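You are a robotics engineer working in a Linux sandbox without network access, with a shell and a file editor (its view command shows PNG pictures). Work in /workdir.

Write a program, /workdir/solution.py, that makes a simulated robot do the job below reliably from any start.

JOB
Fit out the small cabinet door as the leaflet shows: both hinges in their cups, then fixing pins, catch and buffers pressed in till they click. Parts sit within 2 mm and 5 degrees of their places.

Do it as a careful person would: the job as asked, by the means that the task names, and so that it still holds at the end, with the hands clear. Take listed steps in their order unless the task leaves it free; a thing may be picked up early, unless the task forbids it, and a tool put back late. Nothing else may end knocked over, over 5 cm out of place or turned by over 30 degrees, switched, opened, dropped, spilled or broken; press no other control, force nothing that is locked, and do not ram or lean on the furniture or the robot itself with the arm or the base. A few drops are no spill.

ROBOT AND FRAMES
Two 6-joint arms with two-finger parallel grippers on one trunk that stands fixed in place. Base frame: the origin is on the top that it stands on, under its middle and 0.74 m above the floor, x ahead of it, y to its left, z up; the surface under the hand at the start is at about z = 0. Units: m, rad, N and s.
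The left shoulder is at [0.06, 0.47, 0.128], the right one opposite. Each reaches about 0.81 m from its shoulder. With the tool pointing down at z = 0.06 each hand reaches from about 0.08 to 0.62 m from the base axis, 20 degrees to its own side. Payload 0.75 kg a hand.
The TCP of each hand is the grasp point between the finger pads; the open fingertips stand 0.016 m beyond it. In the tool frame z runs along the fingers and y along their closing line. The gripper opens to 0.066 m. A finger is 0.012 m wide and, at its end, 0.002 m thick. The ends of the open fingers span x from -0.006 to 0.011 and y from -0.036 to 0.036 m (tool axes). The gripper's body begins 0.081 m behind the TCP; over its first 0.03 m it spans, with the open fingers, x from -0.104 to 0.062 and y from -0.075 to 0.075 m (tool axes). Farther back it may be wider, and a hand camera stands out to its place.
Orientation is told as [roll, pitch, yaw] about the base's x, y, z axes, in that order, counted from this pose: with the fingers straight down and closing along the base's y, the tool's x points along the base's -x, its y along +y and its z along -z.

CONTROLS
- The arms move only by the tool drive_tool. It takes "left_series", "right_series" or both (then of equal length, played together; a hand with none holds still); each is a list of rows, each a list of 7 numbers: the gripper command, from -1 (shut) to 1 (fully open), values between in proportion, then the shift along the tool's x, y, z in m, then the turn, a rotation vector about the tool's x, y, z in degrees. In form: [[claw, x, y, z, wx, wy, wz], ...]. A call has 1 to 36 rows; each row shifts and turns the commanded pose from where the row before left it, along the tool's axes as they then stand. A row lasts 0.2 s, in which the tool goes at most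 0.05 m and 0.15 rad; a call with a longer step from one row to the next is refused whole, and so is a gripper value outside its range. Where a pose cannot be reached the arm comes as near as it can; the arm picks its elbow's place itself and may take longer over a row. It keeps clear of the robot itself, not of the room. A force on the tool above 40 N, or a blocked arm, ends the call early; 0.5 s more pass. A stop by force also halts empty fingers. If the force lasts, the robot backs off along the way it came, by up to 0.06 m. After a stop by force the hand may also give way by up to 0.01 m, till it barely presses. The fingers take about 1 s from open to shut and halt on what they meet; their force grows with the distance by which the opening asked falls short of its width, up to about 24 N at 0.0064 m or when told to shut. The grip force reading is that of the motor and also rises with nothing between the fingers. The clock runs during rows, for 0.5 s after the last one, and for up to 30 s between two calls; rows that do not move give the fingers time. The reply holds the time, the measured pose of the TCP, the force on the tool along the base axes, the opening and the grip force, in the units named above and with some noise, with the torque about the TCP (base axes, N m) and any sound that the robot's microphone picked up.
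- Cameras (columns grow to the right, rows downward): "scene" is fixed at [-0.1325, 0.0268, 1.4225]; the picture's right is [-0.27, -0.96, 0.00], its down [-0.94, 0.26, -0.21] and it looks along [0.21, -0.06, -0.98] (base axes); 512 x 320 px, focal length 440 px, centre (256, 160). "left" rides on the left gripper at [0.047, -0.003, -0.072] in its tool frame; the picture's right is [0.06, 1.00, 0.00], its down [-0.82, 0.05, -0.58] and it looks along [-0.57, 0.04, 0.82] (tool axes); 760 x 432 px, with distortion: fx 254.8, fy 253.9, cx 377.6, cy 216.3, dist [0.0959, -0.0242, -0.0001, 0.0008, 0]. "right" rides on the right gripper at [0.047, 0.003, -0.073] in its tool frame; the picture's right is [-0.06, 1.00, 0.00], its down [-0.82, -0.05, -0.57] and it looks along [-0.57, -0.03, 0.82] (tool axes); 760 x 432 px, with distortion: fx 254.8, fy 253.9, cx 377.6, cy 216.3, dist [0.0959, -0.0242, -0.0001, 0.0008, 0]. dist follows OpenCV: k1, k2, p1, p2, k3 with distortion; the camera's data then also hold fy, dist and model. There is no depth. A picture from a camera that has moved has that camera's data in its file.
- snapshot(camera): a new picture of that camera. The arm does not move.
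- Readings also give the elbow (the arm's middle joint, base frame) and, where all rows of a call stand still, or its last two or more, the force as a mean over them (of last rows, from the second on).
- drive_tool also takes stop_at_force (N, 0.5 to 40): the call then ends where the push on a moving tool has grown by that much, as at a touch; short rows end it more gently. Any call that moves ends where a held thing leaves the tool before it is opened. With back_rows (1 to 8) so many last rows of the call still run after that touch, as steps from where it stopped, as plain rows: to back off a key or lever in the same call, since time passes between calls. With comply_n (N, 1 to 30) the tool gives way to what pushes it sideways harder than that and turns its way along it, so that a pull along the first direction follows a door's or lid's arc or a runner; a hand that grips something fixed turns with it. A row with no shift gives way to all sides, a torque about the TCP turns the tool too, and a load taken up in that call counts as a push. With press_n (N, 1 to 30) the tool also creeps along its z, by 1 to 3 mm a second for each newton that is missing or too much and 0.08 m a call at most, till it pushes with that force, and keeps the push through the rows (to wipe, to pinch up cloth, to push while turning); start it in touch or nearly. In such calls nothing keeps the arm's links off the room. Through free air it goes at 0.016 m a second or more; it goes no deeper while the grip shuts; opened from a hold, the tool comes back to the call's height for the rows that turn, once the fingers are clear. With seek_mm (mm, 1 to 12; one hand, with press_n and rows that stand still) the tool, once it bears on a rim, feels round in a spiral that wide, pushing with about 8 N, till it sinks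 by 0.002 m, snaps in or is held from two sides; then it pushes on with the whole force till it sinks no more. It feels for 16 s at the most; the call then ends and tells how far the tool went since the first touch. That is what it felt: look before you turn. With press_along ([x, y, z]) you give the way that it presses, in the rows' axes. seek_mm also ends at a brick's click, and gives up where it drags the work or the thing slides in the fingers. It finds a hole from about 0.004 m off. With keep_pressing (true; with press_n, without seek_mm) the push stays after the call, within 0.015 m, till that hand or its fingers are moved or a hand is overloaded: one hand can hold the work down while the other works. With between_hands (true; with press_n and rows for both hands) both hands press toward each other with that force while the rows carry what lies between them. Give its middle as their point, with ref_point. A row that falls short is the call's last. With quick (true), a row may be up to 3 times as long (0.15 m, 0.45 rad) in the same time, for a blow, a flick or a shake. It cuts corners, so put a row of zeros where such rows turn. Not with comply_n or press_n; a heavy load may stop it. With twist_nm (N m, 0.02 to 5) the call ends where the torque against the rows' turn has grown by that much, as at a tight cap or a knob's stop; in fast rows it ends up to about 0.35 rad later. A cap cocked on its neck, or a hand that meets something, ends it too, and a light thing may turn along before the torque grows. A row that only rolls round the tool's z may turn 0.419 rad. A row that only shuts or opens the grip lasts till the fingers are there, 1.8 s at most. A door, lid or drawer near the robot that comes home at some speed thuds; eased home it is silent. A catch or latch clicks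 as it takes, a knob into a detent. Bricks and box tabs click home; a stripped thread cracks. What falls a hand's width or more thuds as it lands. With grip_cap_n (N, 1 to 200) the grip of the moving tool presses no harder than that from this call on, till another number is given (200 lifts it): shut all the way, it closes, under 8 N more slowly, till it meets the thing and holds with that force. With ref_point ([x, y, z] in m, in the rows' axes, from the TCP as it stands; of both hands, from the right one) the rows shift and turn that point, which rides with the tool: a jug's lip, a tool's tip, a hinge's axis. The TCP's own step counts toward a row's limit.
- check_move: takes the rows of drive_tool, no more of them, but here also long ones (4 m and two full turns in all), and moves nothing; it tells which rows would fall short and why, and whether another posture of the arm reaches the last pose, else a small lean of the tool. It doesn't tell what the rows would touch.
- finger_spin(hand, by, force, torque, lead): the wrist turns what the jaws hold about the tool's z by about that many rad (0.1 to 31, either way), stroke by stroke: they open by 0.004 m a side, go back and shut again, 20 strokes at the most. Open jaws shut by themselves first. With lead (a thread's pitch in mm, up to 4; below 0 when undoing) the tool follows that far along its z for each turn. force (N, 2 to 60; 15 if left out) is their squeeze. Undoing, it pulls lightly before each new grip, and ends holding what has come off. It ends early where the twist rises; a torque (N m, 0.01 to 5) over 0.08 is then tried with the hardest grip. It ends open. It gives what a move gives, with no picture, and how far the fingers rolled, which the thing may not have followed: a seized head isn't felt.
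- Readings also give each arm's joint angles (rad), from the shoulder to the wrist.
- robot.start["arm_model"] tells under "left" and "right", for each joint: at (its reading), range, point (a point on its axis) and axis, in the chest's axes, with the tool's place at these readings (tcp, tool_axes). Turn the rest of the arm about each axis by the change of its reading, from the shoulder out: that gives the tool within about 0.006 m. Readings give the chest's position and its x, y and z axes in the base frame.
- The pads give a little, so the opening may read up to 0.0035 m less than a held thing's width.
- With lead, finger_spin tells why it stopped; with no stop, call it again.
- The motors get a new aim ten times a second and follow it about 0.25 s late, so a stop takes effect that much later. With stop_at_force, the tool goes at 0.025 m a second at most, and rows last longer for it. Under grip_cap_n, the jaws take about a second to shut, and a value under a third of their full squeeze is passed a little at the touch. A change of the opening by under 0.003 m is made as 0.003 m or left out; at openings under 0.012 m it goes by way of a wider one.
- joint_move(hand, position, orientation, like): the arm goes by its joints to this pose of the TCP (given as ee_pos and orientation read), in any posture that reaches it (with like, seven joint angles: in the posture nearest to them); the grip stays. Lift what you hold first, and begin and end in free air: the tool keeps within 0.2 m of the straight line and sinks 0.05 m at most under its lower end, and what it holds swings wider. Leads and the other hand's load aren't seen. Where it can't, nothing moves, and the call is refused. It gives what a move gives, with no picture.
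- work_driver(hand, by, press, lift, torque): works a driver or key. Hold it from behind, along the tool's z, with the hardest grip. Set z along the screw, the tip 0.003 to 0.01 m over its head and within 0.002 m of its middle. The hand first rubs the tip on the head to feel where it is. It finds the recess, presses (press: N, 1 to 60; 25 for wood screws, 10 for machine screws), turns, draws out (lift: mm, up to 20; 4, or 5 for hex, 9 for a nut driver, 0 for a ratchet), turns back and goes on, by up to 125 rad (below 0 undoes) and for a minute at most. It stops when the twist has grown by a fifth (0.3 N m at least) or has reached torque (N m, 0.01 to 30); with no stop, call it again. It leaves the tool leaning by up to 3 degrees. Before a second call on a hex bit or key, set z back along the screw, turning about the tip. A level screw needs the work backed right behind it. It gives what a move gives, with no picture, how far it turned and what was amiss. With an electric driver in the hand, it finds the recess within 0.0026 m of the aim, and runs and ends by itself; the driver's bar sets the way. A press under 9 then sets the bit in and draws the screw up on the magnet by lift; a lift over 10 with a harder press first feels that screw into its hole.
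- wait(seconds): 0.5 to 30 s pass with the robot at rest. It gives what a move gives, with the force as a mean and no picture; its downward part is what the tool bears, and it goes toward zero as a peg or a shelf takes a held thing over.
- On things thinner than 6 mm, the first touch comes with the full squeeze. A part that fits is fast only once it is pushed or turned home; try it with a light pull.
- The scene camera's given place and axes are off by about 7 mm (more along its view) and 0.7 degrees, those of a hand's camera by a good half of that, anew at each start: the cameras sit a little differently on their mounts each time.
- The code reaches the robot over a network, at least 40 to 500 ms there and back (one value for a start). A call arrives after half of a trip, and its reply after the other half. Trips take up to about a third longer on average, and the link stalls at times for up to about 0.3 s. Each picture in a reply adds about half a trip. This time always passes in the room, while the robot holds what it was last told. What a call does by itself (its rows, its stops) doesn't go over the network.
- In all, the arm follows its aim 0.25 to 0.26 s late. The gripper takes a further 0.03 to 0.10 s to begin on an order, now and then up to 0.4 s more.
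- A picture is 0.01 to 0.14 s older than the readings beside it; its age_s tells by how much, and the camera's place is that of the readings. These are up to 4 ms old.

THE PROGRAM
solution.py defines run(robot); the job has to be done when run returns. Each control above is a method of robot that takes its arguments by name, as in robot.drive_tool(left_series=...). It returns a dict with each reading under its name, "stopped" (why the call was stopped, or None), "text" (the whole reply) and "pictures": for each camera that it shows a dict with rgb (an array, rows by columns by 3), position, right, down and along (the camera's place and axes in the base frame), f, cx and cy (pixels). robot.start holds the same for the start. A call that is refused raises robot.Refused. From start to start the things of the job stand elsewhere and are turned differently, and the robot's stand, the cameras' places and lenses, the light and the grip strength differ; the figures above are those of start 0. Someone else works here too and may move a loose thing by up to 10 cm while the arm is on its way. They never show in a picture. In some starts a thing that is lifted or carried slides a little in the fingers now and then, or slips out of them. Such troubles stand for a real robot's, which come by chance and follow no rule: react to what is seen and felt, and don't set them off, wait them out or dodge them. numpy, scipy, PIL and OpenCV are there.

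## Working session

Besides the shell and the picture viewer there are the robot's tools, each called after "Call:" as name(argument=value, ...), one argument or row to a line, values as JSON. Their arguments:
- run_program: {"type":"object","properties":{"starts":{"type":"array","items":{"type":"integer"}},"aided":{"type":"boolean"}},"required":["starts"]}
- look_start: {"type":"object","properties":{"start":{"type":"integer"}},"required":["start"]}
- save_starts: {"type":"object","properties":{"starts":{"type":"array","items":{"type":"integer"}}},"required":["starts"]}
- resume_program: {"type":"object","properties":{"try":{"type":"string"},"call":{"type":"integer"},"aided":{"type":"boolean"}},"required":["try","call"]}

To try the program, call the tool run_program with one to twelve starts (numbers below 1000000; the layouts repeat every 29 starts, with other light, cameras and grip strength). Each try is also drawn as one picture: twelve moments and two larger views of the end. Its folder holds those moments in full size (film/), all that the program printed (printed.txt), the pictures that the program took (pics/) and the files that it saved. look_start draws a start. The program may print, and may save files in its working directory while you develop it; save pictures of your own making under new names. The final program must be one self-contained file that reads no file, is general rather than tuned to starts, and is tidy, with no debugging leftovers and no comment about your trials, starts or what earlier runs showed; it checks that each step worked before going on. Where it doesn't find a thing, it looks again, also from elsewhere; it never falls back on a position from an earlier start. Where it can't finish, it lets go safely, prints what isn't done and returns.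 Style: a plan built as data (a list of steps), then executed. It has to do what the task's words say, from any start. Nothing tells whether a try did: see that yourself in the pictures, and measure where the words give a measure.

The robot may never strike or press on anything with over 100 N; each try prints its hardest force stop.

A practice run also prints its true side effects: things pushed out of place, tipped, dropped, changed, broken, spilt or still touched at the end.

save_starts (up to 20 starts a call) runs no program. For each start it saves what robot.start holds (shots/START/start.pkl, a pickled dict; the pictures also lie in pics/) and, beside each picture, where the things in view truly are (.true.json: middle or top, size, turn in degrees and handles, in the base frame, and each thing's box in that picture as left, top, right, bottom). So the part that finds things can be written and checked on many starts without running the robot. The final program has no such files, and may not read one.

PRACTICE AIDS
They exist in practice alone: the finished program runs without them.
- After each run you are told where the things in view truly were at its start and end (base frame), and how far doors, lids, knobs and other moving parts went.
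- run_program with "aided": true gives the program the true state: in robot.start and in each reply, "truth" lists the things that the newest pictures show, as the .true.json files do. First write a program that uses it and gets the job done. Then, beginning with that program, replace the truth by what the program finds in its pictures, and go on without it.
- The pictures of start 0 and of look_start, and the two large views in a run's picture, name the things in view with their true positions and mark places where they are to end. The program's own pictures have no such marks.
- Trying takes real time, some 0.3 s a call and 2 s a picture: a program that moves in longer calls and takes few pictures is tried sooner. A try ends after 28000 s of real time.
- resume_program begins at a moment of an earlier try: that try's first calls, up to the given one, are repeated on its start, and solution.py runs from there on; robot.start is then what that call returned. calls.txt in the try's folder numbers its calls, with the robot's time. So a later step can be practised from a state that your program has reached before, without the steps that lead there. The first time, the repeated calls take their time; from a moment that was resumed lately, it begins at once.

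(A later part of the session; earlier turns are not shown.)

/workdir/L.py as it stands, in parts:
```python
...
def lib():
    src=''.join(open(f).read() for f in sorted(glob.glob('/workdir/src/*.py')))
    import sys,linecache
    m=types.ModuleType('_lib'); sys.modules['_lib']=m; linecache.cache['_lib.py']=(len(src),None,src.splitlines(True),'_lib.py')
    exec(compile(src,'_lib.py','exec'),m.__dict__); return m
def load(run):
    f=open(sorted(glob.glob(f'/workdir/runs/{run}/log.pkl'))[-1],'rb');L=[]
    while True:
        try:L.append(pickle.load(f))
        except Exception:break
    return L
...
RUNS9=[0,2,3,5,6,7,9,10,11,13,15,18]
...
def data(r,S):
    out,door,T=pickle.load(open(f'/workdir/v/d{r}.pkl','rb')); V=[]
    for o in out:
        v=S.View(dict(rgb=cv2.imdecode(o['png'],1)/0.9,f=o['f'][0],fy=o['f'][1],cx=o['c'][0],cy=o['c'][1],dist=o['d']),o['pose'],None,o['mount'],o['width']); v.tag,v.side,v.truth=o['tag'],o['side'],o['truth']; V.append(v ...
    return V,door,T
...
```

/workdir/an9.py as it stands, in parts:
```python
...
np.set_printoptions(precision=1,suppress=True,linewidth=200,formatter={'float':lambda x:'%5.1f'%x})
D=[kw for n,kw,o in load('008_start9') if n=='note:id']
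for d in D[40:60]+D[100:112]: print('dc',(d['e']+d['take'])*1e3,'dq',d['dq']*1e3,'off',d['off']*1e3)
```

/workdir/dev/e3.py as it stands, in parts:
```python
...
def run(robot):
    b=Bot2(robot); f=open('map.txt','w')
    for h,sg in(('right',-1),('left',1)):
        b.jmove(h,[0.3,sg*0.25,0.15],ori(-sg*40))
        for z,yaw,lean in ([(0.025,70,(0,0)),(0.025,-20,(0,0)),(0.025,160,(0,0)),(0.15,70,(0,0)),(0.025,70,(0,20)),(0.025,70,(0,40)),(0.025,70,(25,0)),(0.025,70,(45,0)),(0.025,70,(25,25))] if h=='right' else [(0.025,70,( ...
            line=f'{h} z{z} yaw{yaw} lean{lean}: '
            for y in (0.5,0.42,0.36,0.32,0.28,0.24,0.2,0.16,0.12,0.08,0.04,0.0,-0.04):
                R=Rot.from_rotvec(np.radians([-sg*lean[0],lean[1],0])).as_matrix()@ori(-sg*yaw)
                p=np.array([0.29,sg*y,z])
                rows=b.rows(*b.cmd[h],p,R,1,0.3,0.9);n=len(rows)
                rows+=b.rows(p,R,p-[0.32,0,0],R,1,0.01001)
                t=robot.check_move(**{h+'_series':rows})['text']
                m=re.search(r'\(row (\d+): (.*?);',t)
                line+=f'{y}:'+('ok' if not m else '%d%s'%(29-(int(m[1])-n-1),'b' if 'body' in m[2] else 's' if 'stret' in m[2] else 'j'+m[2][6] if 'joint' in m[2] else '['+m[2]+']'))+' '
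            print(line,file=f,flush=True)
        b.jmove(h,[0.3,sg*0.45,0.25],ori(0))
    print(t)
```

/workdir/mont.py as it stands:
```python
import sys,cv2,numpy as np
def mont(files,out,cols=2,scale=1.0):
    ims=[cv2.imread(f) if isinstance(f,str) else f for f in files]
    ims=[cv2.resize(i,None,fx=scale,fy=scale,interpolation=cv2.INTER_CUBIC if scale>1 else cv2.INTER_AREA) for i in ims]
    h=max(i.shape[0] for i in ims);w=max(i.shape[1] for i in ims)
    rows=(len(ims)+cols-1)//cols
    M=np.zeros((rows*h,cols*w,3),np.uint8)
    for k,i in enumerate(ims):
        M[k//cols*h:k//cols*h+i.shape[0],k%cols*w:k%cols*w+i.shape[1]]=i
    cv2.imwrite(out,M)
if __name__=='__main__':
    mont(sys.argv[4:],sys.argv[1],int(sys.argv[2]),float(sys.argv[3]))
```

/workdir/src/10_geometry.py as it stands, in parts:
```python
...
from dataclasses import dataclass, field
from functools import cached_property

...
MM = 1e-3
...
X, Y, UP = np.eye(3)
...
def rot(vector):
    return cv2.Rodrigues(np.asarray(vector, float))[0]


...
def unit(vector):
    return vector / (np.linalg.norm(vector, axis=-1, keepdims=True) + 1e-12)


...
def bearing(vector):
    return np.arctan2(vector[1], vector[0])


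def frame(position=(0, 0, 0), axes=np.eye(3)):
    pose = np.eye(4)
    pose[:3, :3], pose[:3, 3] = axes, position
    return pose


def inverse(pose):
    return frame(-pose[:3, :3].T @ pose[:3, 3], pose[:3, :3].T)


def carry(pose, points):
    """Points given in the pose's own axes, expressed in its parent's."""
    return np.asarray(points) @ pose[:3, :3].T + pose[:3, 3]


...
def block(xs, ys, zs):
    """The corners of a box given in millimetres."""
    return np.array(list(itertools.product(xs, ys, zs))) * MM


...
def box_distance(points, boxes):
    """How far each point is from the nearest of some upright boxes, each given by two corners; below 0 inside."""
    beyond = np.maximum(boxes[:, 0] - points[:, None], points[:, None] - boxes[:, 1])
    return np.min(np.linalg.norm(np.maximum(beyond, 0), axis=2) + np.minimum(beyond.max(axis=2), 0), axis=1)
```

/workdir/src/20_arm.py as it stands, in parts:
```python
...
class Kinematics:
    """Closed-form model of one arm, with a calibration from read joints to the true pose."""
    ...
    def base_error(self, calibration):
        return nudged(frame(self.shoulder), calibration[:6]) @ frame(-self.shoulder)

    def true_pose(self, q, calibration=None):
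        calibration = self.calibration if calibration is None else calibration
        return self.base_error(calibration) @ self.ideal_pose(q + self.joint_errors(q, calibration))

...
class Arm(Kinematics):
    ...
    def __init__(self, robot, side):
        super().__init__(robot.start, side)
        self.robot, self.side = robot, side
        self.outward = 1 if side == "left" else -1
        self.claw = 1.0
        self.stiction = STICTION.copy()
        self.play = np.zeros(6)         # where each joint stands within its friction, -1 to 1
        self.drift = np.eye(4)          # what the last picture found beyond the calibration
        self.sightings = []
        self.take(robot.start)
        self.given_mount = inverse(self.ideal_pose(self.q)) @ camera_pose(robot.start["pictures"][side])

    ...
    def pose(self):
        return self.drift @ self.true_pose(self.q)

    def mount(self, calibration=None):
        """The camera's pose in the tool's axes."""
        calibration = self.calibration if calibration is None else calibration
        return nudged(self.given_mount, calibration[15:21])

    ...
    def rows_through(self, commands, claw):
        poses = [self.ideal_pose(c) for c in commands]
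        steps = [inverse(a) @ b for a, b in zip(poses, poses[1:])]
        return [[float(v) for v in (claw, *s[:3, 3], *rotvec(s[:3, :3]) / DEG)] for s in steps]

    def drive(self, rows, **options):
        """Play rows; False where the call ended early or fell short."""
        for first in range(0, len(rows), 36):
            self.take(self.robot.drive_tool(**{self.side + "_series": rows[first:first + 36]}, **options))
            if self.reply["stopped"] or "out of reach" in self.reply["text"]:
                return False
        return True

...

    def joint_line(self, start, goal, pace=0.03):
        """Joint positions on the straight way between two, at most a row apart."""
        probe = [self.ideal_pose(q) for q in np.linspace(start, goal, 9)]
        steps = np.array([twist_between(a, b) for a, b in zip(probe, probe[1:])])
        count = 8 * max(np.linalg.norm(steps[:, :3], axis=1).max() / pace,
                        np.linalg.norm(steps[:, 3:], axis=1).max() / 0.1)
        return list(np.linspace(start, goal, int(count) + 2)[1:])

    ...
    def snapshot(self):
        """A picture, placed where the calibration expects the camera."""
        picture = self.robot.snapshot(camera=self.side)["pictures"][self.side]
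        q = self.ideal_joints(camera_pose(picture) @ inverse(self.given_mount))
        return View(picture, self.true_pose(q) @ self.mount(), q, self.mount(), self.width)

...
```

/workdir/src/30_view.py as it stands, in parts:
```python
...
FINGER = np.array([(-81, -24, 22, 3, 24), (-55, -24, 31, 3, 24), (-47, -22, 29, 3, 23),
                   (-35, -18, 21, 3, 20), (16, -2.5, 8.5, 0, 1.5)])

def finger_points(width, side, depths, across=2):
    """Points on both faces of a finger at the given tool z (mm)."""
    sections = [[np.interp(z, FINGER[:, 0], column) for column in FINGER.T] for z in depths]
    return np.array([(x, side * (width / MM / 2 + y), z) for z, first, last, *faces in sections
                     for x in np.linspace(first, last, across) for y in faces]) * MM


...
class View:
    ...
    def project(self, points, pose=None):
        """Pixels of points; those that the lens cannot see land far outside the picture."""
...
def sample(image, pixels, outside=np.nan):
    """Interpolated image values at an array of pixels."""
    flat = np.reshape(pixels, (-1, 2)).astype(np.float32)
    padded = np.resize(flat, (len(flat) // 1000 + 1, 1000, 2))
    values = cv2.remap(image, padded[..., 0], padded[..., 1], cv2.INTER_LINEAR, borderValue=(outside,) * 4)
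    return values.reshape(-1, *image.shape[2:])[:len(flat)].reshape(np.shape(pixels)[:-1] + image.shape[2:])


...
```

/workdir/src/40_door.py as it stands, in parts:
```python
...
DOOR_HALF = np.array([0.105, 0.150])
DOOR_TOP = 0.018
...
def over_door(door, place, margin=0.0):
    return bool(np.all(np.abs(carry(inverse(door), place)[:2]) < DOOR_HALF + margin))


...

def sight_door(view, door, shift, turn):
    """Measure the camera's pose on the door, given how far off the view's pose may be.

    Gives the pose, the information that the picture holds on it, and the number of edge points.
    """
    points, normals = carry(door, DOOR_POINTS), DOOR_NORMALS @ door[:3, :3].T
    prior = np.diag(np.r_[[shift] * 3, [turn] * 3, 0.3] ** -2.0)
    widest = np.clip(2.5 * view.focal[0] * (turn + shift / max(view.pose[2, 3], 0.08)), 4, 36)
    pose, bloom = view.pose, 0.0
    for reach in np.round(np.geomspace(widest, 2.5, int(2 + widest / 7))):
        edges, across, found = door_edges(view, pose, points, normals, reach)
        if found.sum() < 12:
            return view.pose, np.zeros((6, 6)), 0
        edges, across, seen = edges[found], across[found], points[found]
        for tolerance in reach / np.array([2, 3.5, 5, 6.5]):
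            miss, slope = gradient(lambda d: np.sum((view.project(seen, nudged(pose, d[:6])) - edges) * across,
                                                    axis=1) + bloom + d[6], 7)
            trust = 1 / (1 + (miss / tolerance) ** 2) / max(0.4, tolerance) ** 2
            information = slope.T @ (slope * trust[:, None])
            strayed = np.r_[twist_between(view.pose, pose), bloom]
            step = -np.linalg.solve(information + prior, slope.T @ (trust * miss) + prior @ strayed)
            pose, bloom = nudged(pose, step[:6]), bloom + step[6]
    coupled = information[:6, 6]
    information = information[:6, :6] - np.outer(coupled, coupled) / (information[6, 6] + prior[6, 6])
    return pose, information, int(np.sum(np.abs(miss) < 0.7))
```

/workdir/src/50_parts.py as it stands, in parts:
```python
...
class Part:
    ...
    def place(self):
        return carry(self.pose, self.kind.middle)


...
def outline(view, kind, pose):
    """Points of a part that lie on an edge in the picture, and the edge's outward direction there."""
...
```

View /workdir/v/m.png

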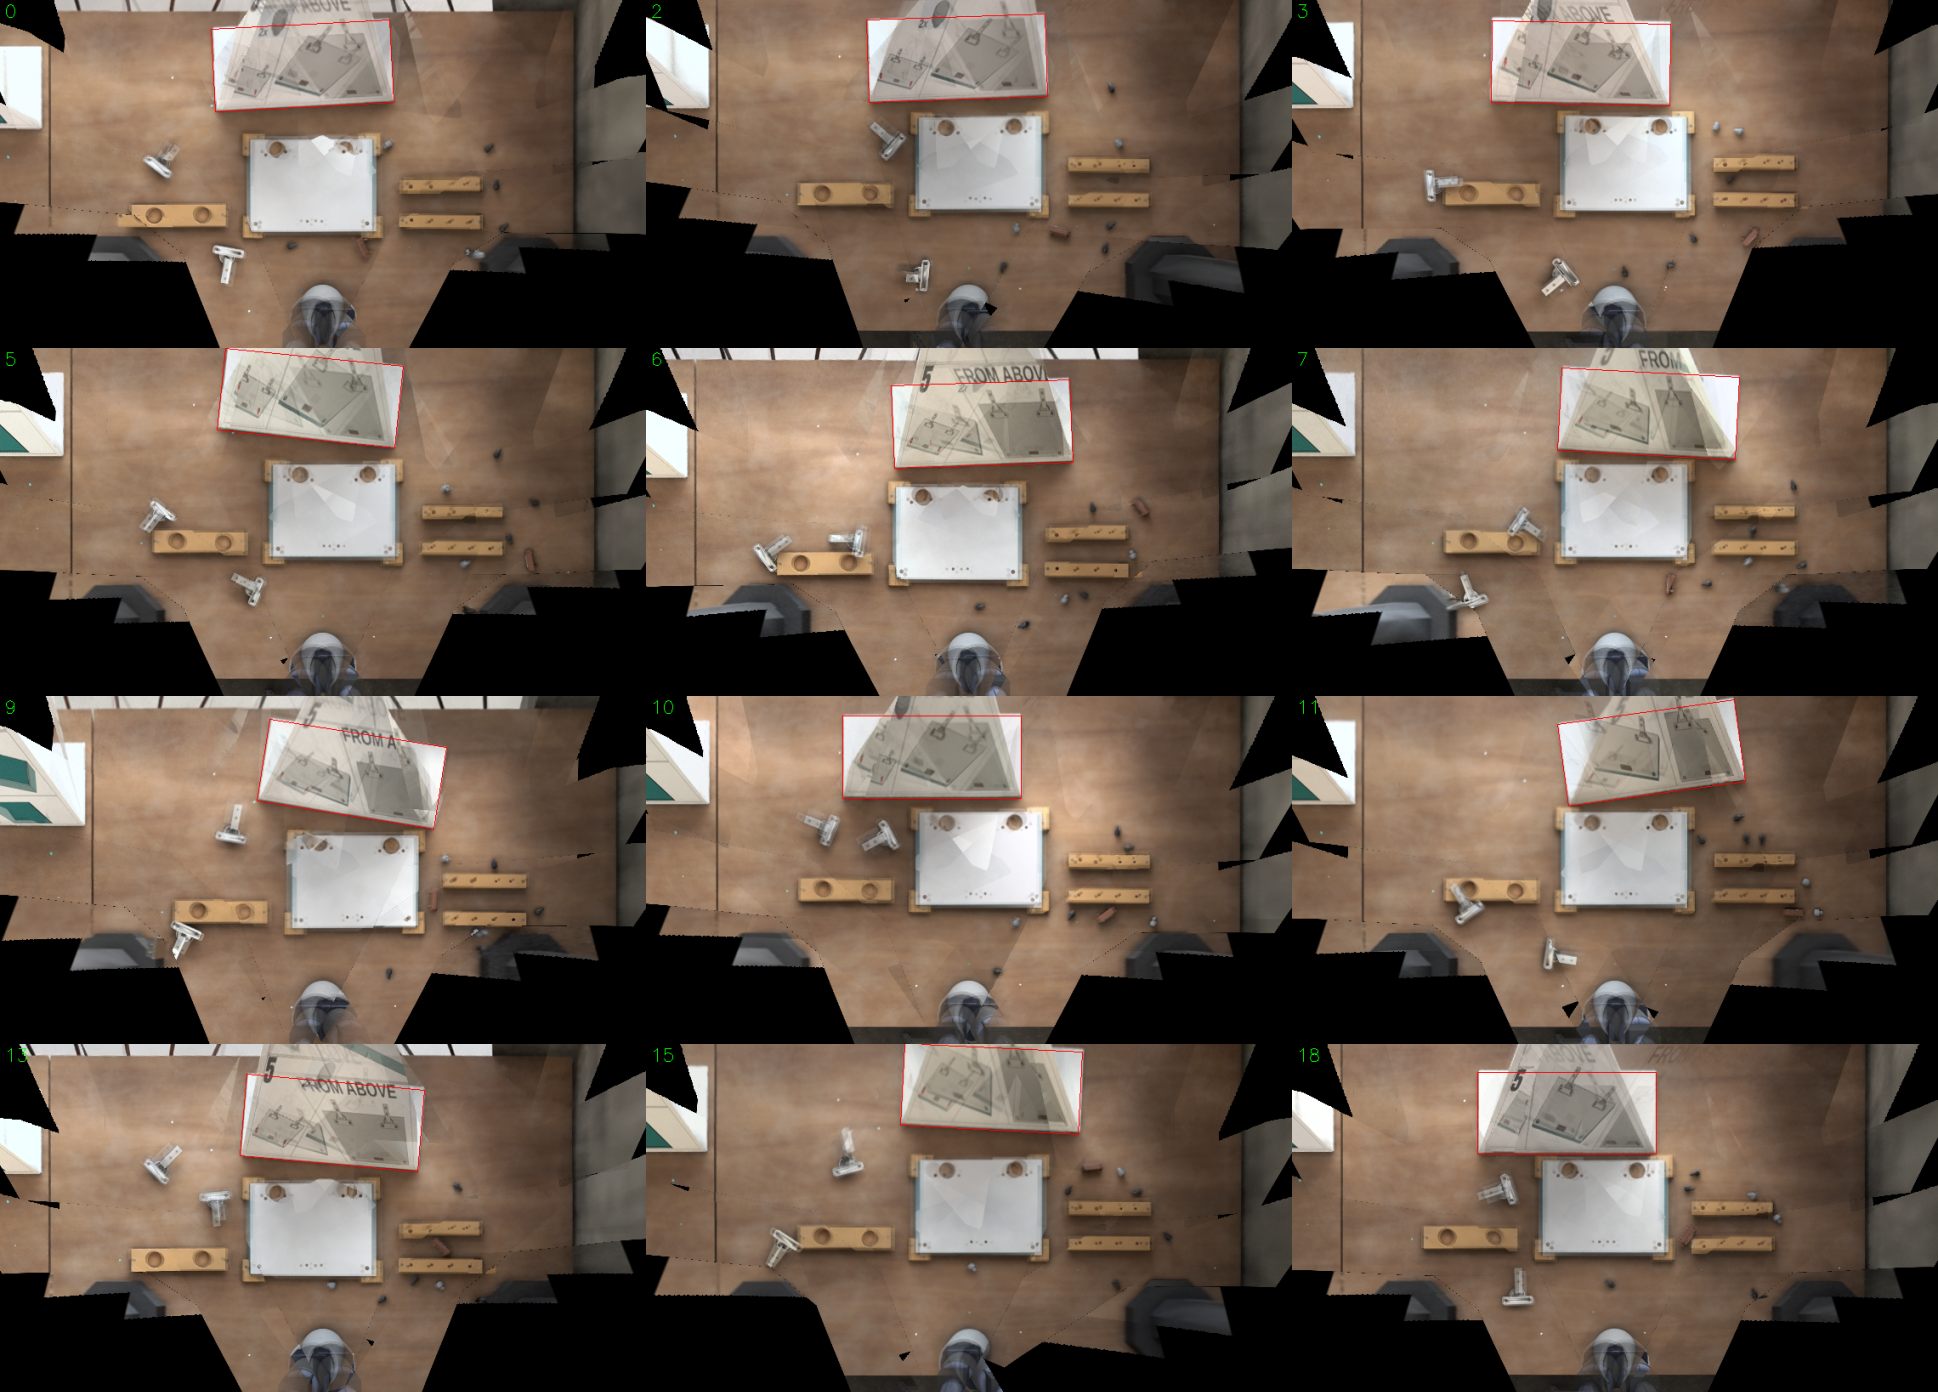

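```bash
cd /workdir; cat > src/60_bench.py <<'E'


# ---------------------------------------------------------------- the bench

CELL = 0.002
GROUND = np.stack(np.meshgrid(np.arange(-0.1, 0.72, CELL), np.arange(-0.76, 0.76, CELL), [0.0],
                              indexing="ij"), -1)[:, :, 0]
RACK_TOP = 0.018
LEAFLET_HALF = np.array([0.0965, 0.21])
LEAFLET_TOP = 0.265
TRUNK = [(0.05, 0.008), (0.045, 2.0)]           # round bodies, as radius and height
ARM_FOOT = [(0.102, 0.008), (0.07, 0.17)]


def on_ground(image, points):
    return sample(image, (points[..., 1::-1] - GROUND[0, 0, 1::-1]) / CELL, 0)


def tidied(mask, *steps):
    """A mask after some closings and openings, each given with its width in cells."""
    mask = np.uint8(mask)
    for operation, width in steps:
        mask = cv2.morphologyEx(mask, operation, np.ones((width, width)))
    return mask > 0


def outside(mask):
    """For each cell of the ground, how far it lies outside a mask; below 0 within it."""
    cells = ndimage.distance_transform_edt(~mask) - ndimage.distance_transform_edt(mask)
    return np.float32(CELL * (cells - 0.5 * np.sign(cells)))


def beside_or_above(aside, above):
    return np.hypot(np.maximum(aside, 0), np.maximum(above, 0)) + np.minimum(np.maximum(aside, above), 0)


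class Bench:
    """What stands and lies on the table, as far as it has been seen."""

    def __init__(self, door, arms):
        self.door = door
        self.posts = [(np.zeros(2), *body) for body in TRUNK]
        self.posts += [(arm.shoulder[:2], *body) for arm in arms for body in ARM_FOOT]
        self.parts = []
        self.votes = np.zeros((3, *GROUND.shape[:2]))
        self.leaflet = door @ frame([DOOR_HALF[0] + LEAFLET_HALF[0] + 0.01, 0, -DOOR_TOP])
        self.leaflet_width = 0.34
        self.from_racks = np.ones(GROUND.shape[:2], np.float32)
        self.from_walls = outside(np.abs(GROUND[..., 1]) > 0.58)

    def add(self, view):
        """Let a picture vote on which cells are bare table and which are racks."""
        yellow = np.float32((view.warmth > 0.3) & (view.redness < -0.05))
        wood = np.float32((view.warmth > 0.25) & (view.redness > -0.08))
        foot, top = view.project(GROUND + UP * 0.002), view.project(GROUND + UP * 0.012)
        steep = view.pose[2, 3] / np.linalg.norm(GROUND - view.pose[:3, 3], axis=2)
        weight = sample(view.free, foot, 0) * sample(view.free, top, 0) * steep ** 8
        self.votes += weight * np.array([np.ones_like(weight), sample(wood, foot, 0),
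                                         sample(yellow, foot, 0) * sample(yellow, top, 0)])

    def map_out(self):
        """Turn the votes into racks, walls and the leaflet's place."""
        seen = self.votes[0] > 1e-4
        wood, yellow = self.votes[1:] / (self.votes[0] + 1e-9) > 0.5
        self.from_racks = outside(tidied(yellow, (cv2.MORPH_OPEN, 2), (cv2.MORPH_CLOSE, 9), (cv2.MORPH_OPEN, 4)))
        nearest_seen = tuple(ndimage.distance_transform_edt(~seen, return_distances=False, return_indices=True))
        covered = tidied(~(wood | yellow)[nearest_seen], (cv2.MORPH_OPEN, 21))
        walls = covered & (np.abs(GROUND[..., 1]) > 0.5) & (GROUND[..., 0] > 0.22)
        walls[GROUND[:, 0, 0] <= 0.22] = walls[np.abs(GROUND[:, 0, 0] - 0.25).argmin()]
        self.from_walls = outside(walls | (np.abs(GROUND[..., 1]) > 0.72))
        self.find_leaflet(np.float32(covered) - 0.5)

    def find_leaflet(self, covered):
        """Match the front half of its foot to the covered patch behind the door."""
        grid = np.stack(np.meshgrid(np.arange(-0.021, 0.1, 0.006), np.arange(-0.249, 0.25, 0.006), [0]), -1)
        grid = grid.reshape(-1, 3)
        sign = np.where((grid[:, 0] > 0) & (np.abs(grid[:, 1]) < LEAFLET_HALF[1]), 1.0, -1.0)
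        grid[:, 0] -= LEAFLET_HALF[0]
        best = np.r_[self.leaflet[:2, 3] + [0.05, 0], 0]
        for reach in (1.0, 0.2, 0.05):
            tried = best + np.array(list(itertools.product(np.linspace(-reach, reach, 11), repeat=3))) * [0.08, 0.2, 0.3]
            scores = [on_ground(covered, carry(frame([x, y, 0], rot(UP * yaw)), grid)) @ sign for x, y, yaw in tried]
            best = tried[np.argmax(scores)]
        self.leaflet, self.leaflet_width = frame([*best[:2], 0], rot(UP * best[2])), LEAFLET_HALF[1]

    def level(self, place):
        """The height of the face under a place."""
        return DOOR_TOP if over_door(self.door, place) else 0.0

    def from_leaflet(self, points):
        x, y, z = np.abs(carry(inverse(self.leaflet), points)).T
        slope = unit(np.array([LEAFLET_TOP, LEAFLET_HALF[0]]))
        return beside_or_above(y - self.leaflet_width,
                               np.maximum((x - LEAFLET_HALF[0]) * slope[0] + z * slope[1], z - LEAFLET_TOP))

    def from_posts(self, points, skip=None):
        return np.min([beside_or_above(np.linalg.norm(points[:, :2] - centre, axis=1) - radius, points[:, 2] - top)
                       for centre, radius, top in self.posts if skip is None or np.any(centre != skip[:2])], axis=0)

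    def from_things(self, points, ignore=()):
        """How far points are from the racks, the door and the parts."""
        on_door = np.abs(carry(inverse(self.door), points)[:, :2]) - DOOR_HALF
        distance = np.minimum(beside_or_above(on_ground(self.from_racks, points), points[:, 2] - RACK_TOP),
                              beside_or_above(on_door.max(axis=1), points[:, 2] - DOOR_TOP))
        for part in self.parts:
            near = np.linalg.norm(points - part.place, axis=1) < part.kind.radius + 0.05
            if near.any() and part not in ignore:
                apart = box_distance(carry(inverse(part.pose), points[near]), part.kind.boxes)
                distance[near] = np.minimum(distance[near], apart)
        return distance

    def from_room(self, points):
        """How far points are from the table, the walls and the leaflet."""
        return np.min([points[:, 2], on_ground(self.from_walls, points), self.from_leaflet(points)], axis=0)

    def could_lie(self, place):
        """Whether a loose part could be at this place."""
        point = np.r_[place[:2], 0.004][None]
        return (-0.03 < place[0] < 0.66 and on_ground(self.from_walls, point)[0] > 0.01
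                and self.from_leaflet(point)[0] > 0.004 and self.from_posts(point)[0] > 0.002)
E
cat > an14.py <<'E'
from L import *
import time,pickle
S=lib()
st=pickle.load(open('shots/0/start.pkl','rb'))
arms=[S.Kinematics(st,s) for s in('left','right')]
ims=[]
for r in RUNS9:
    V,door,T=data(r,S); B=S.Bench(door,arms); t0=time.time()
    for v in V:
        if v.tag=='survey': B.add(v)
    t1=time.time(); B.map_out(); t2=time.time()
    im=np.zeros(S.GROUND.shape[:2]+(3,),np.uint8); im[...,2]=B.votes[1]/(B.votes[0]+1e-9)*120; im[...,1]=B.votes[2]/(B.votes[0]+1e-9)*160
    im[(B.from_racks<0)&(B.from_racks>-0.002)]=255; im[B.from_walls<0,0]=200
    im[B.from_leaflet(S.GROUND.reshape(-1,3)).reshape(im.shape[:2])<0,0]=130
    lf=[t for t in T if t['name']=='cabinet door leaflet'][0]
    print(r,(B.leaflet[:2,3]-lf['centre'][:2])*1000,S.bearing(B.leaflet[:3,0])/S.DEG-lf['yaw']-90,t1-t0,t2-t1)
    ims.append(im[::-1,::-1].copy())
mont(ims,'v/m.png',3,0.85)
E
python3 an14.py
```

```text
0 [1.7 1. ] 0.09397209370645498 0.6983721256256104 0.2888951301574707
2 [ 1.7 -1. ] 0.06264806247096999 0.7139837741851807 0.3193168640136719
3 [ 4.9 -3. ] -0.031324031235484995 0.64878249168396 0.2873084545135498
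5 [ 1.1 -1. ] -0.18794418741289576 0.6547033786773682 0.30179429054260254
6 [2.5 0. ] -0.10923927606827988 0.6287190914154053 0.2839531898498535
7 [2.9 0. ] 0.4216899219112946 0.6020519733428955 0.26822996139526367
9 [ 1.9 -1. ] 0.23374573449839886 0.5571045875549316 0.2633507251739502
10 [ 3.1 -1. ] 0.0 0.6449766159057617 0.2816464900970459
11 [2.7 3. ] 0.07870491134461588 0.6742973327636719 0.2897205352783203
13 [ 3.1 -1. ] 0.5309291979795745 0.6751124858856201 0.28261351585388184
15 [ 1.7 -4. ] 0.5935772604505445 0.6636216640472412 0.3132452964782715
18 [2.1 0. ] 0.17188733853924987 0.635878324508667 0.2687721252441406
```

View /workdir/v/m.png

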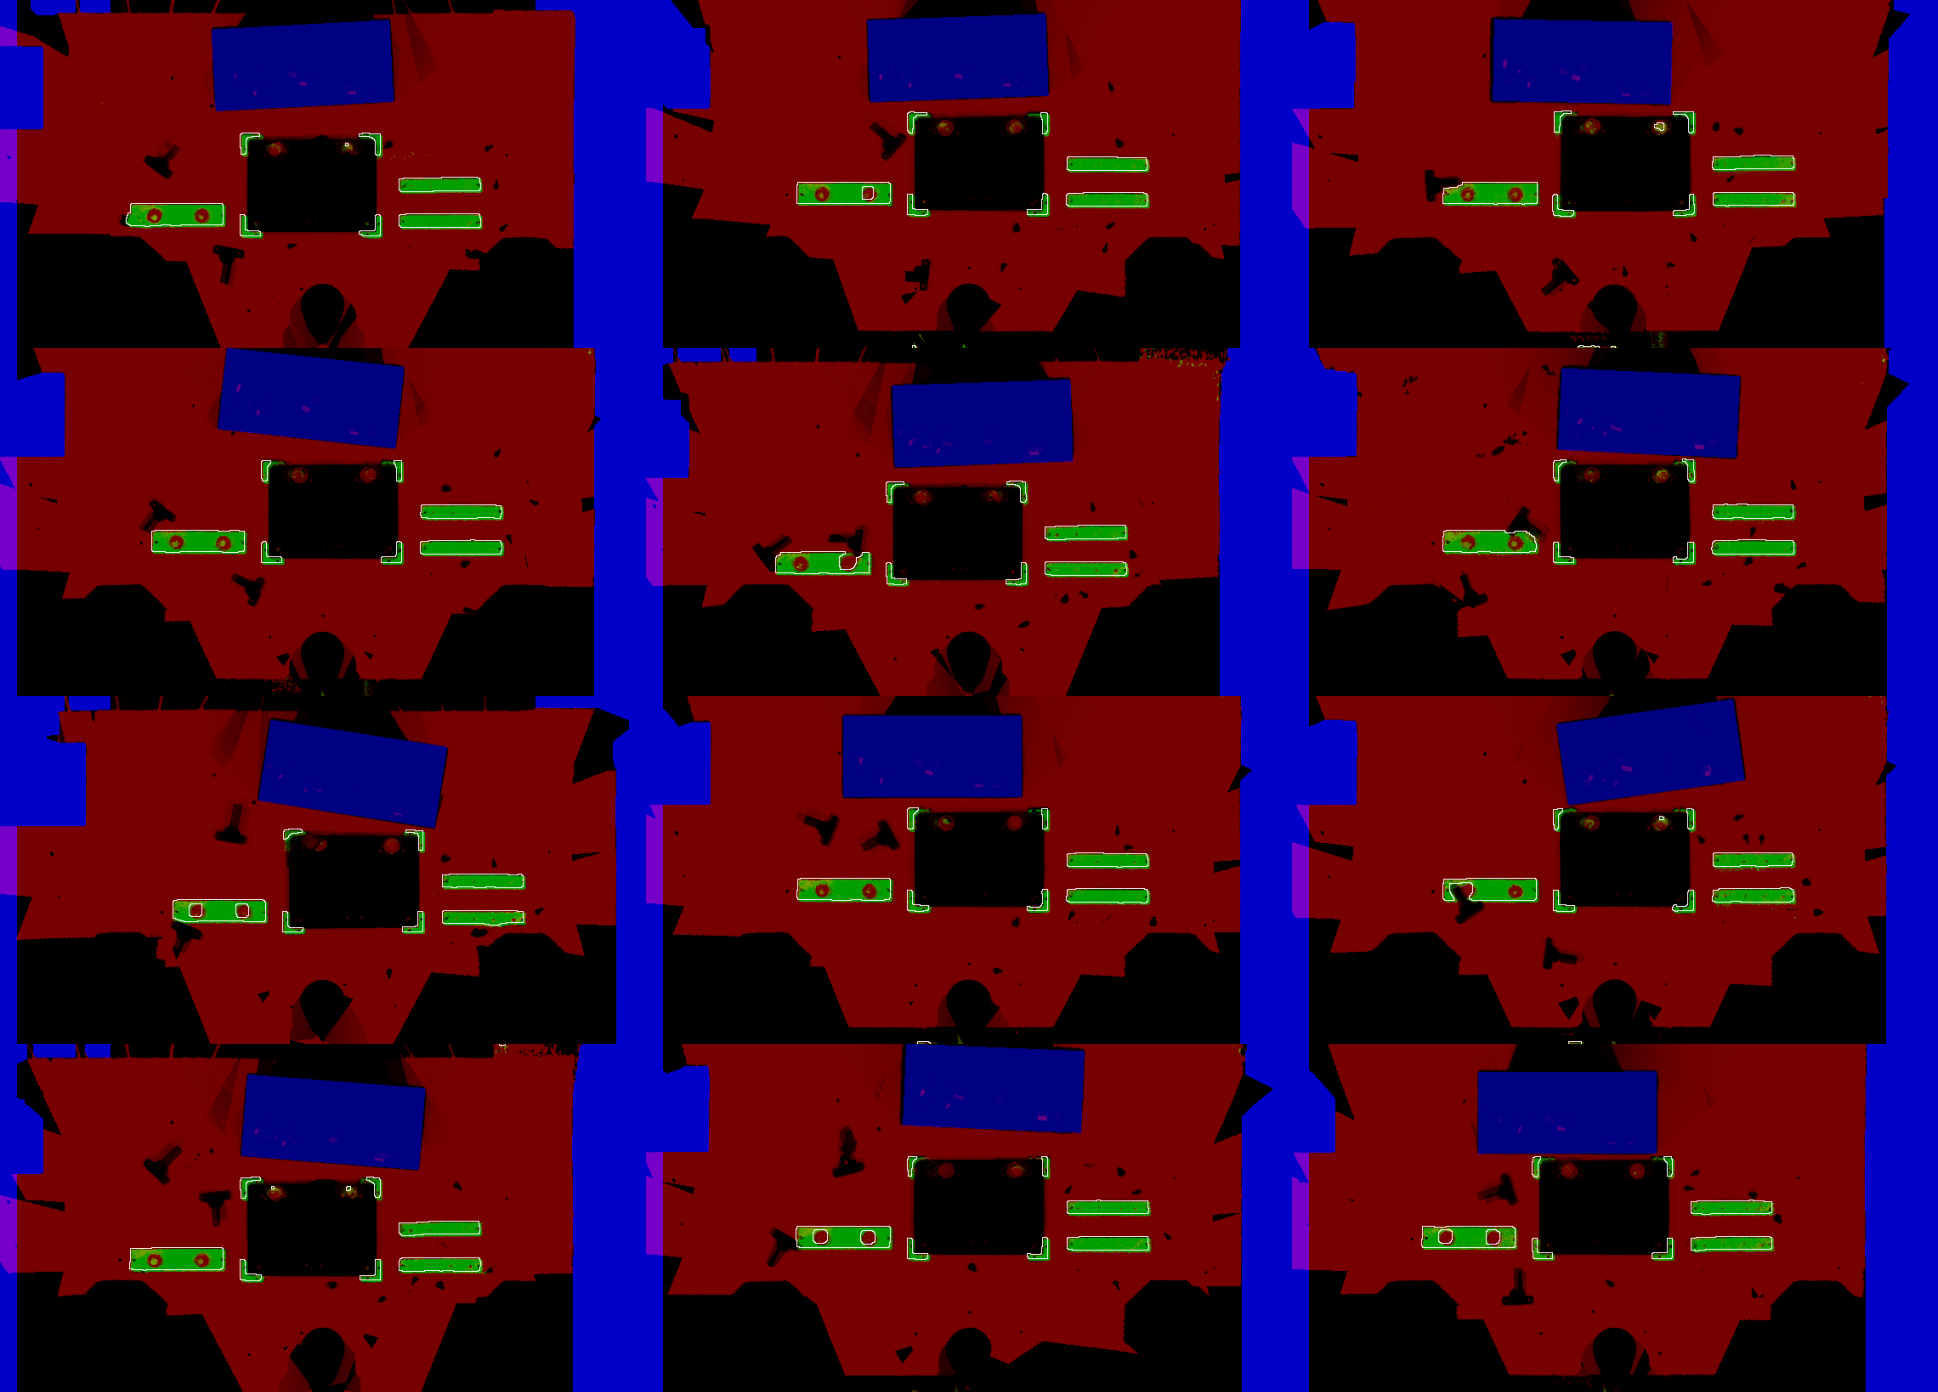

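```bash
cd /workdir; python3 - <<'E'
import re
p='src/60_bench.py'; s=open(p).read()
s=s.replace('''def tidied(mask, *steps):
    """A mask after some closings and openings, each given with its width in cells."""
    mask = np.uint8(mask)
    for operation, width in steps:
        mask = cv2.morphologyEx(mask, operation, np.ones((width, width)))
    return mask > 0
''','''def opened(mask, width):
    return cv2.morphologyEx(np.uint8(mask), cv2.MORPH_OPEN, np.ones((width, width)))


def convex_patches(mask, smallest):
    """A mask with its small patches left out and the others filled to their convex outlines."""
    filled = np.zeros(mask.shape, np.uint8)
    for contour in cv2.findContours(mask, cv2.RETR_EXTERNAL, cv2.CHAIN_APPROX_SIMPLE)[0]:
        if cv2.contourArea(contour) >= smallest:
            cv2.fillPoly(filled, [cv2.convexHull(contour)], 1)
    return filled > 0
''')
s=s.replace('''        self.from_racks = outside(tidied(yellow, (cv2.MORPH_OPEN, 2), (cv2.MORPH_CLOSE, 9), (cv2.MORPH_OPEN, 4)))
''','''        self.from_racks = outside(convex_patches(opened(yellow, 3), 20) & (self.from_rim(GROUND) > 0))
''')
s=s.replace("covered = tidied(~(wood | yellow)[nearest_seen], (cv2.MORPH_OPEN, 21))","covered = opened(~(wood | yellow)[nearest_seen], 21) > 0")
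i=s.index("    def level(self, place):")
s=s[:i]+'''    def from_rim(self, points):
        """How far points lie outside the door's outline."""
        return np.max(np.abs(carry(inverse(self.door), points)[..., :2]) - DOOR_HALF, axis=-1)

    def level(self, points):
        """The height of the face under points."""
        return np.where(self.from_rim(points) < 0, DOOR_TOP, 0.0)

    def from_leaflet(self, points):
        x, y, z = np.abs(carry(inverse(self.leaflet), points)).T
        slope = unit(np.array([LEAFLET_TOP, LEAFLET_HALF[0]]))
        return beside_or_above(y - self.leaflet_width,
                               np.maximum((x - LEAFLET_HALF[0]) * slope[0] + z * slope[1], z - LEAFLET_TOP))

    def from_tall(self, points):
        """How far points are from the walls and the leaflet, less a margin."""
        return np.minimum(on_ground(self.from_walls, points), self.from_leaflet(points)) - 0.004

    def from_robot(self, points):
        """How far points are from the robot's trunk and the feet of its arms."""
        aside = np.linalg.norm(points[:, None, :2] - self.posts[:, :2], axis=2) - self.posts[:, 2]
        return beside_or_above(aside, points[:, 2:] - self.posts[:, 3]).min(axis=1)

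    def from_low(self, points, ignore=()):
        """How far points are from the racks, the door's sides and the parts."""
        rim = self.from_rim(points)
        distance = np.minimum(beside_or_above(on_ground(self.from_racks, points), points[:, 2] - RACK_TOP),
                              np.where(rim > 0, beside_or_above(rim, points[:, 2] - DOOR_TOP), 1))
        for part in self.parts:
            near = np.linalg.norm(points - part.place, axis=1) < part.kind.radius + 0.04
            if near.any() and part not in ignore:
                apart = box_distance(carry(inverse(part.pose), points[near]), part.kind.boxes)
                distance[near] = np.minimum(distance[near], apart)
        return distance

    def could_lie(self, place):
        """Whether a loose part could be at this place."""
        point = np.r_[place[:2], 0.004][None]
        return -0.03 < place[0] < 0.66 and self.from_tall(point)[0] > 0.002 and self.from_robot(point)[0] > 0.002

    def clearance(self, arm, q, width, held=None, ignore=(), landing=False):
        """How much room the arm has to spare. Landing, the fingertips may come close to the floor."""
        elbow, wrist, tool = arm.links(q)
        corner = arm.shoulder + rot(UP * q[0]) @ rot(Y * q[1]) @ UP * arm.upper * np.cos(arm.crook)
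        links = np.vstack([np.linspace(elbow, wrist, 6), (wrist + tool[:3, 3] - 0.13 * tool[:3, 2]) / 2, corner])
        links = carry(arm.base_error(arm.calibration), links)
        spare = np.min(np.minimum(self.from_tall(links), links[:, 2] - 0.03) - LINK_RADII)

        fingers = np.concatenate([finger_points(width, side, FINGER_DEPTHS, 4) for side in (1, -1)])
        load = carry(held.pose, held.kind.corners) if held else np.zeros((0, 3))
        points = carry(arm.true_pose(q), np.concatenate([fingers, load, BODY[:, :3]]))
        radii = np.r_[np.zeros(len(fingers) + len(load)), BODY[:, 3]]
        height = points[:, 2] - self.level(points)
        if landing:
            height[(radii == 0) & (height > 0)] = 1
        distance = np.min([height, self.from_tall(points), self.from_robot(points),
                           self.from_low(points, ignore)], axis=0)
        return min(spare, np.min(distance - radii))
'''
s=s.replace('''        self.posts = [(np.zeros(2), *body) for body in TRUNK]
        self.posts += [(arm.shoulder[:2], *body) for arm in arms for body in ARM_FOOT]
''','''        self.posts = np.array([(0, 0, *body) for body in TRUNK]
                              + [(*arm.shoulder[:2], *body) for arm in arms for body in ARM_FOOT])
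''')
s=s.replace('''ARM_FOOT = [(0.102, 0.008), (0.07, 0.17)]
''','''ARM_FOOT = [(0.102, 0.008), (0.07, 0.17)]
LINK_RADII = np.array([0.045, 0.04, 0.04, 0.04, 0.04, 0.045, 0.04, 0.032])
FINGER_DEPTHS = (16, 13, 9, 4, -2, -9, -17, -26, -35, -47, -55, -68, -81)
# The gripper's rail, its motor block and its camera, as balls in the tool's axes.
BODY = np.vstack([np.insert(block((-32, 0, 32), np.linspace(-75, 75, 9), (-81, -115)), 3, 0.004, axis=1),
                  np.insert(block((-104, -88, -70, -50), (-25, -8, 8, 25), (-81, -108, -135)), 3, 0.004, axis=1),
                  np.array([[56, -8, -85, 17], [56, 8, -85, 17]]) * MM])
''')
open(p,'w').write(s)

p='src/30_view.py'; s=open(p).read()
s=s.replace('''def finger_points(width, side, depths, across=2):
    """Points on both faces of a finger at the given tool z (mm)."""
    sections = [[np.interp(z, FINGER[:, 0], column) for column in FINGER.T] for z in depths]
    return np.array([(x, side * (width / MM / 2 + y), z) for z, first, last, *faces in sections
                     for x in np.linspace(first, last, across) for y in faces]) * MM
''','''@cache
def shut_finger(depths, across):
    sections = [[np.interp(z, FINGER[:, 0], column) for column in FINGER.T] for z in depths]
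    return np.array([(x, y, z) for z, first, last, *faces in sections
                     for x in np.linspace(first, last, across) for y in faces]) * MM


def finger_points(width, side, depths, across=2):
    """Points on both faces of a finger at the given tool z (mm)."""
    return (shut_finger(depths, across) + Y * width / 2) * [1, side, 1]
''')
open(p,'w').write(s)
p='src/10_geometry.py'; s=open(p).read()
s=s.replace("from functools import cached_property","from functools import cache, cached_property")
open(p,'w').write(s)

p='src/40_door.py'; s=open(p).read()
s=s.replace('''def sight_door(view, door, shift, turn):
    """Measure the camera's pose on the door, given how far off the view's pose may be.
''','''def sight_door(view, door, shift, turn, hidden=()):
    """Measure the camera's pose on the door, given how far off it may be and the outlines that hide the door.
''')
s=s.replace('''    prior = np.diag(np.r_[[shift] * 3, [turn] * 3, 0.3] ** -2.0)
''','''    shown = sample(view.free * (1 - view.filled(hidden, 4)), view.project(points), 1) > 0.5
    points, normals = points[shown], normals[shown]
    prior = np.diag(np.r_[[shift] * 3, [turn] * 3, 0.3] ** -2.0)
''')
open(p,'w').write(s)

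p='src/20_arm.py'; s=open(p).read()
s=s.replace("        self.sightings = []\n","        self.sightings = []\n        self.white = np.ones(3)         # the colour that its camera gives to white\n")
s=s.replace("q, self.mount(), self.width)","q, self.mount(), self.width, self.white)")
s=s.replace('''    def joint_line(self''','''    def allows(self, path):
        """Whether the robot finds all of a way within reach and clear of itself."""
        rows = self.rows_through([self.q, *path[:-1:1 + len(path) // 30], path[-1]], self.claw)
        try:
            return "would fall short" not in self.robot.check_move(**{self.side + "_series": rows})["text"]
        except self.robot.Refused:
            return False

    def joint_line(self''')
open(p,'w').write(s)
E
grep -n "check_move" -r dev/*.py | head; python3 - <<'E'
from L import *
import glob
for run in ('008_start9','007_start9','006_start12'):
    try: L=load(run)
    except Exception as e: print(run,e); continue
    seen=set()
    for n,kw,o in L:
        if n=='check_move':
            t=o['text'][:60]
            if t not in seen and len(seen)<5: seen.add(t); print(run,repr(o['text'][:400]),[k for k in o])
L=load('011_start10')
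print([o['text'] for n,kw,o in L if n=='drive_tool'][40])
E
```

```text
dev/e2.py:9:                o=robot.check_move(right_series=b.rows(*b.cmd[h],np.array(tgt),R,1,0.1,1)); print({k:v for k,v in o.items() if k!='truth'})
dev/e3.py:13:                t=robot.check_move(**{h+'_series':rows})['text']
006_start12 list index out of range
t: 116.2
left_ee_pos: [0.3108, -0.0273, 0.0552]
left_orientation: [0.044, -0.009, -3.135]
left_wrist_force: [0.8, -1.9, 6.7]
left_ft_torque: [0.21, 0.14, -0.02]
left_grip_width: 0.0152
left_grip_force: 26.0
left_joint angles: [1.094, 0.78, 0.0, 0.939, 0.028, 1.388, -2.046]
left_elbow: [0.1762, 0.2452, 0.2988]
right_ee_pos: [0.2721, -0.3775, 0.2285]
right_orientation: [0.0, 0.012, 0.12]
right_wrist_force: [0.7, 0.3, 1.4]
right_ft_torque: [0.02, -0.02, -0.02]
right_grip_width: 0.066
right_grip_force: 0.2
right_joint angles: [0.407, -0.415, 0.0, 1.979, 0.003, 1.588, 0.286]
right_elbow: [-0.0012, -0.4958, 0.427]
left joints allow a turn about the tool's z of: [0.873, -5.061]
chest position: [-0.0001, -0.0, 0.128]
chest axes: [[1.0, 0.0, 0.0], [0.0, 1.0, 0.0], [0.0, 0.0, 1.0]]
```

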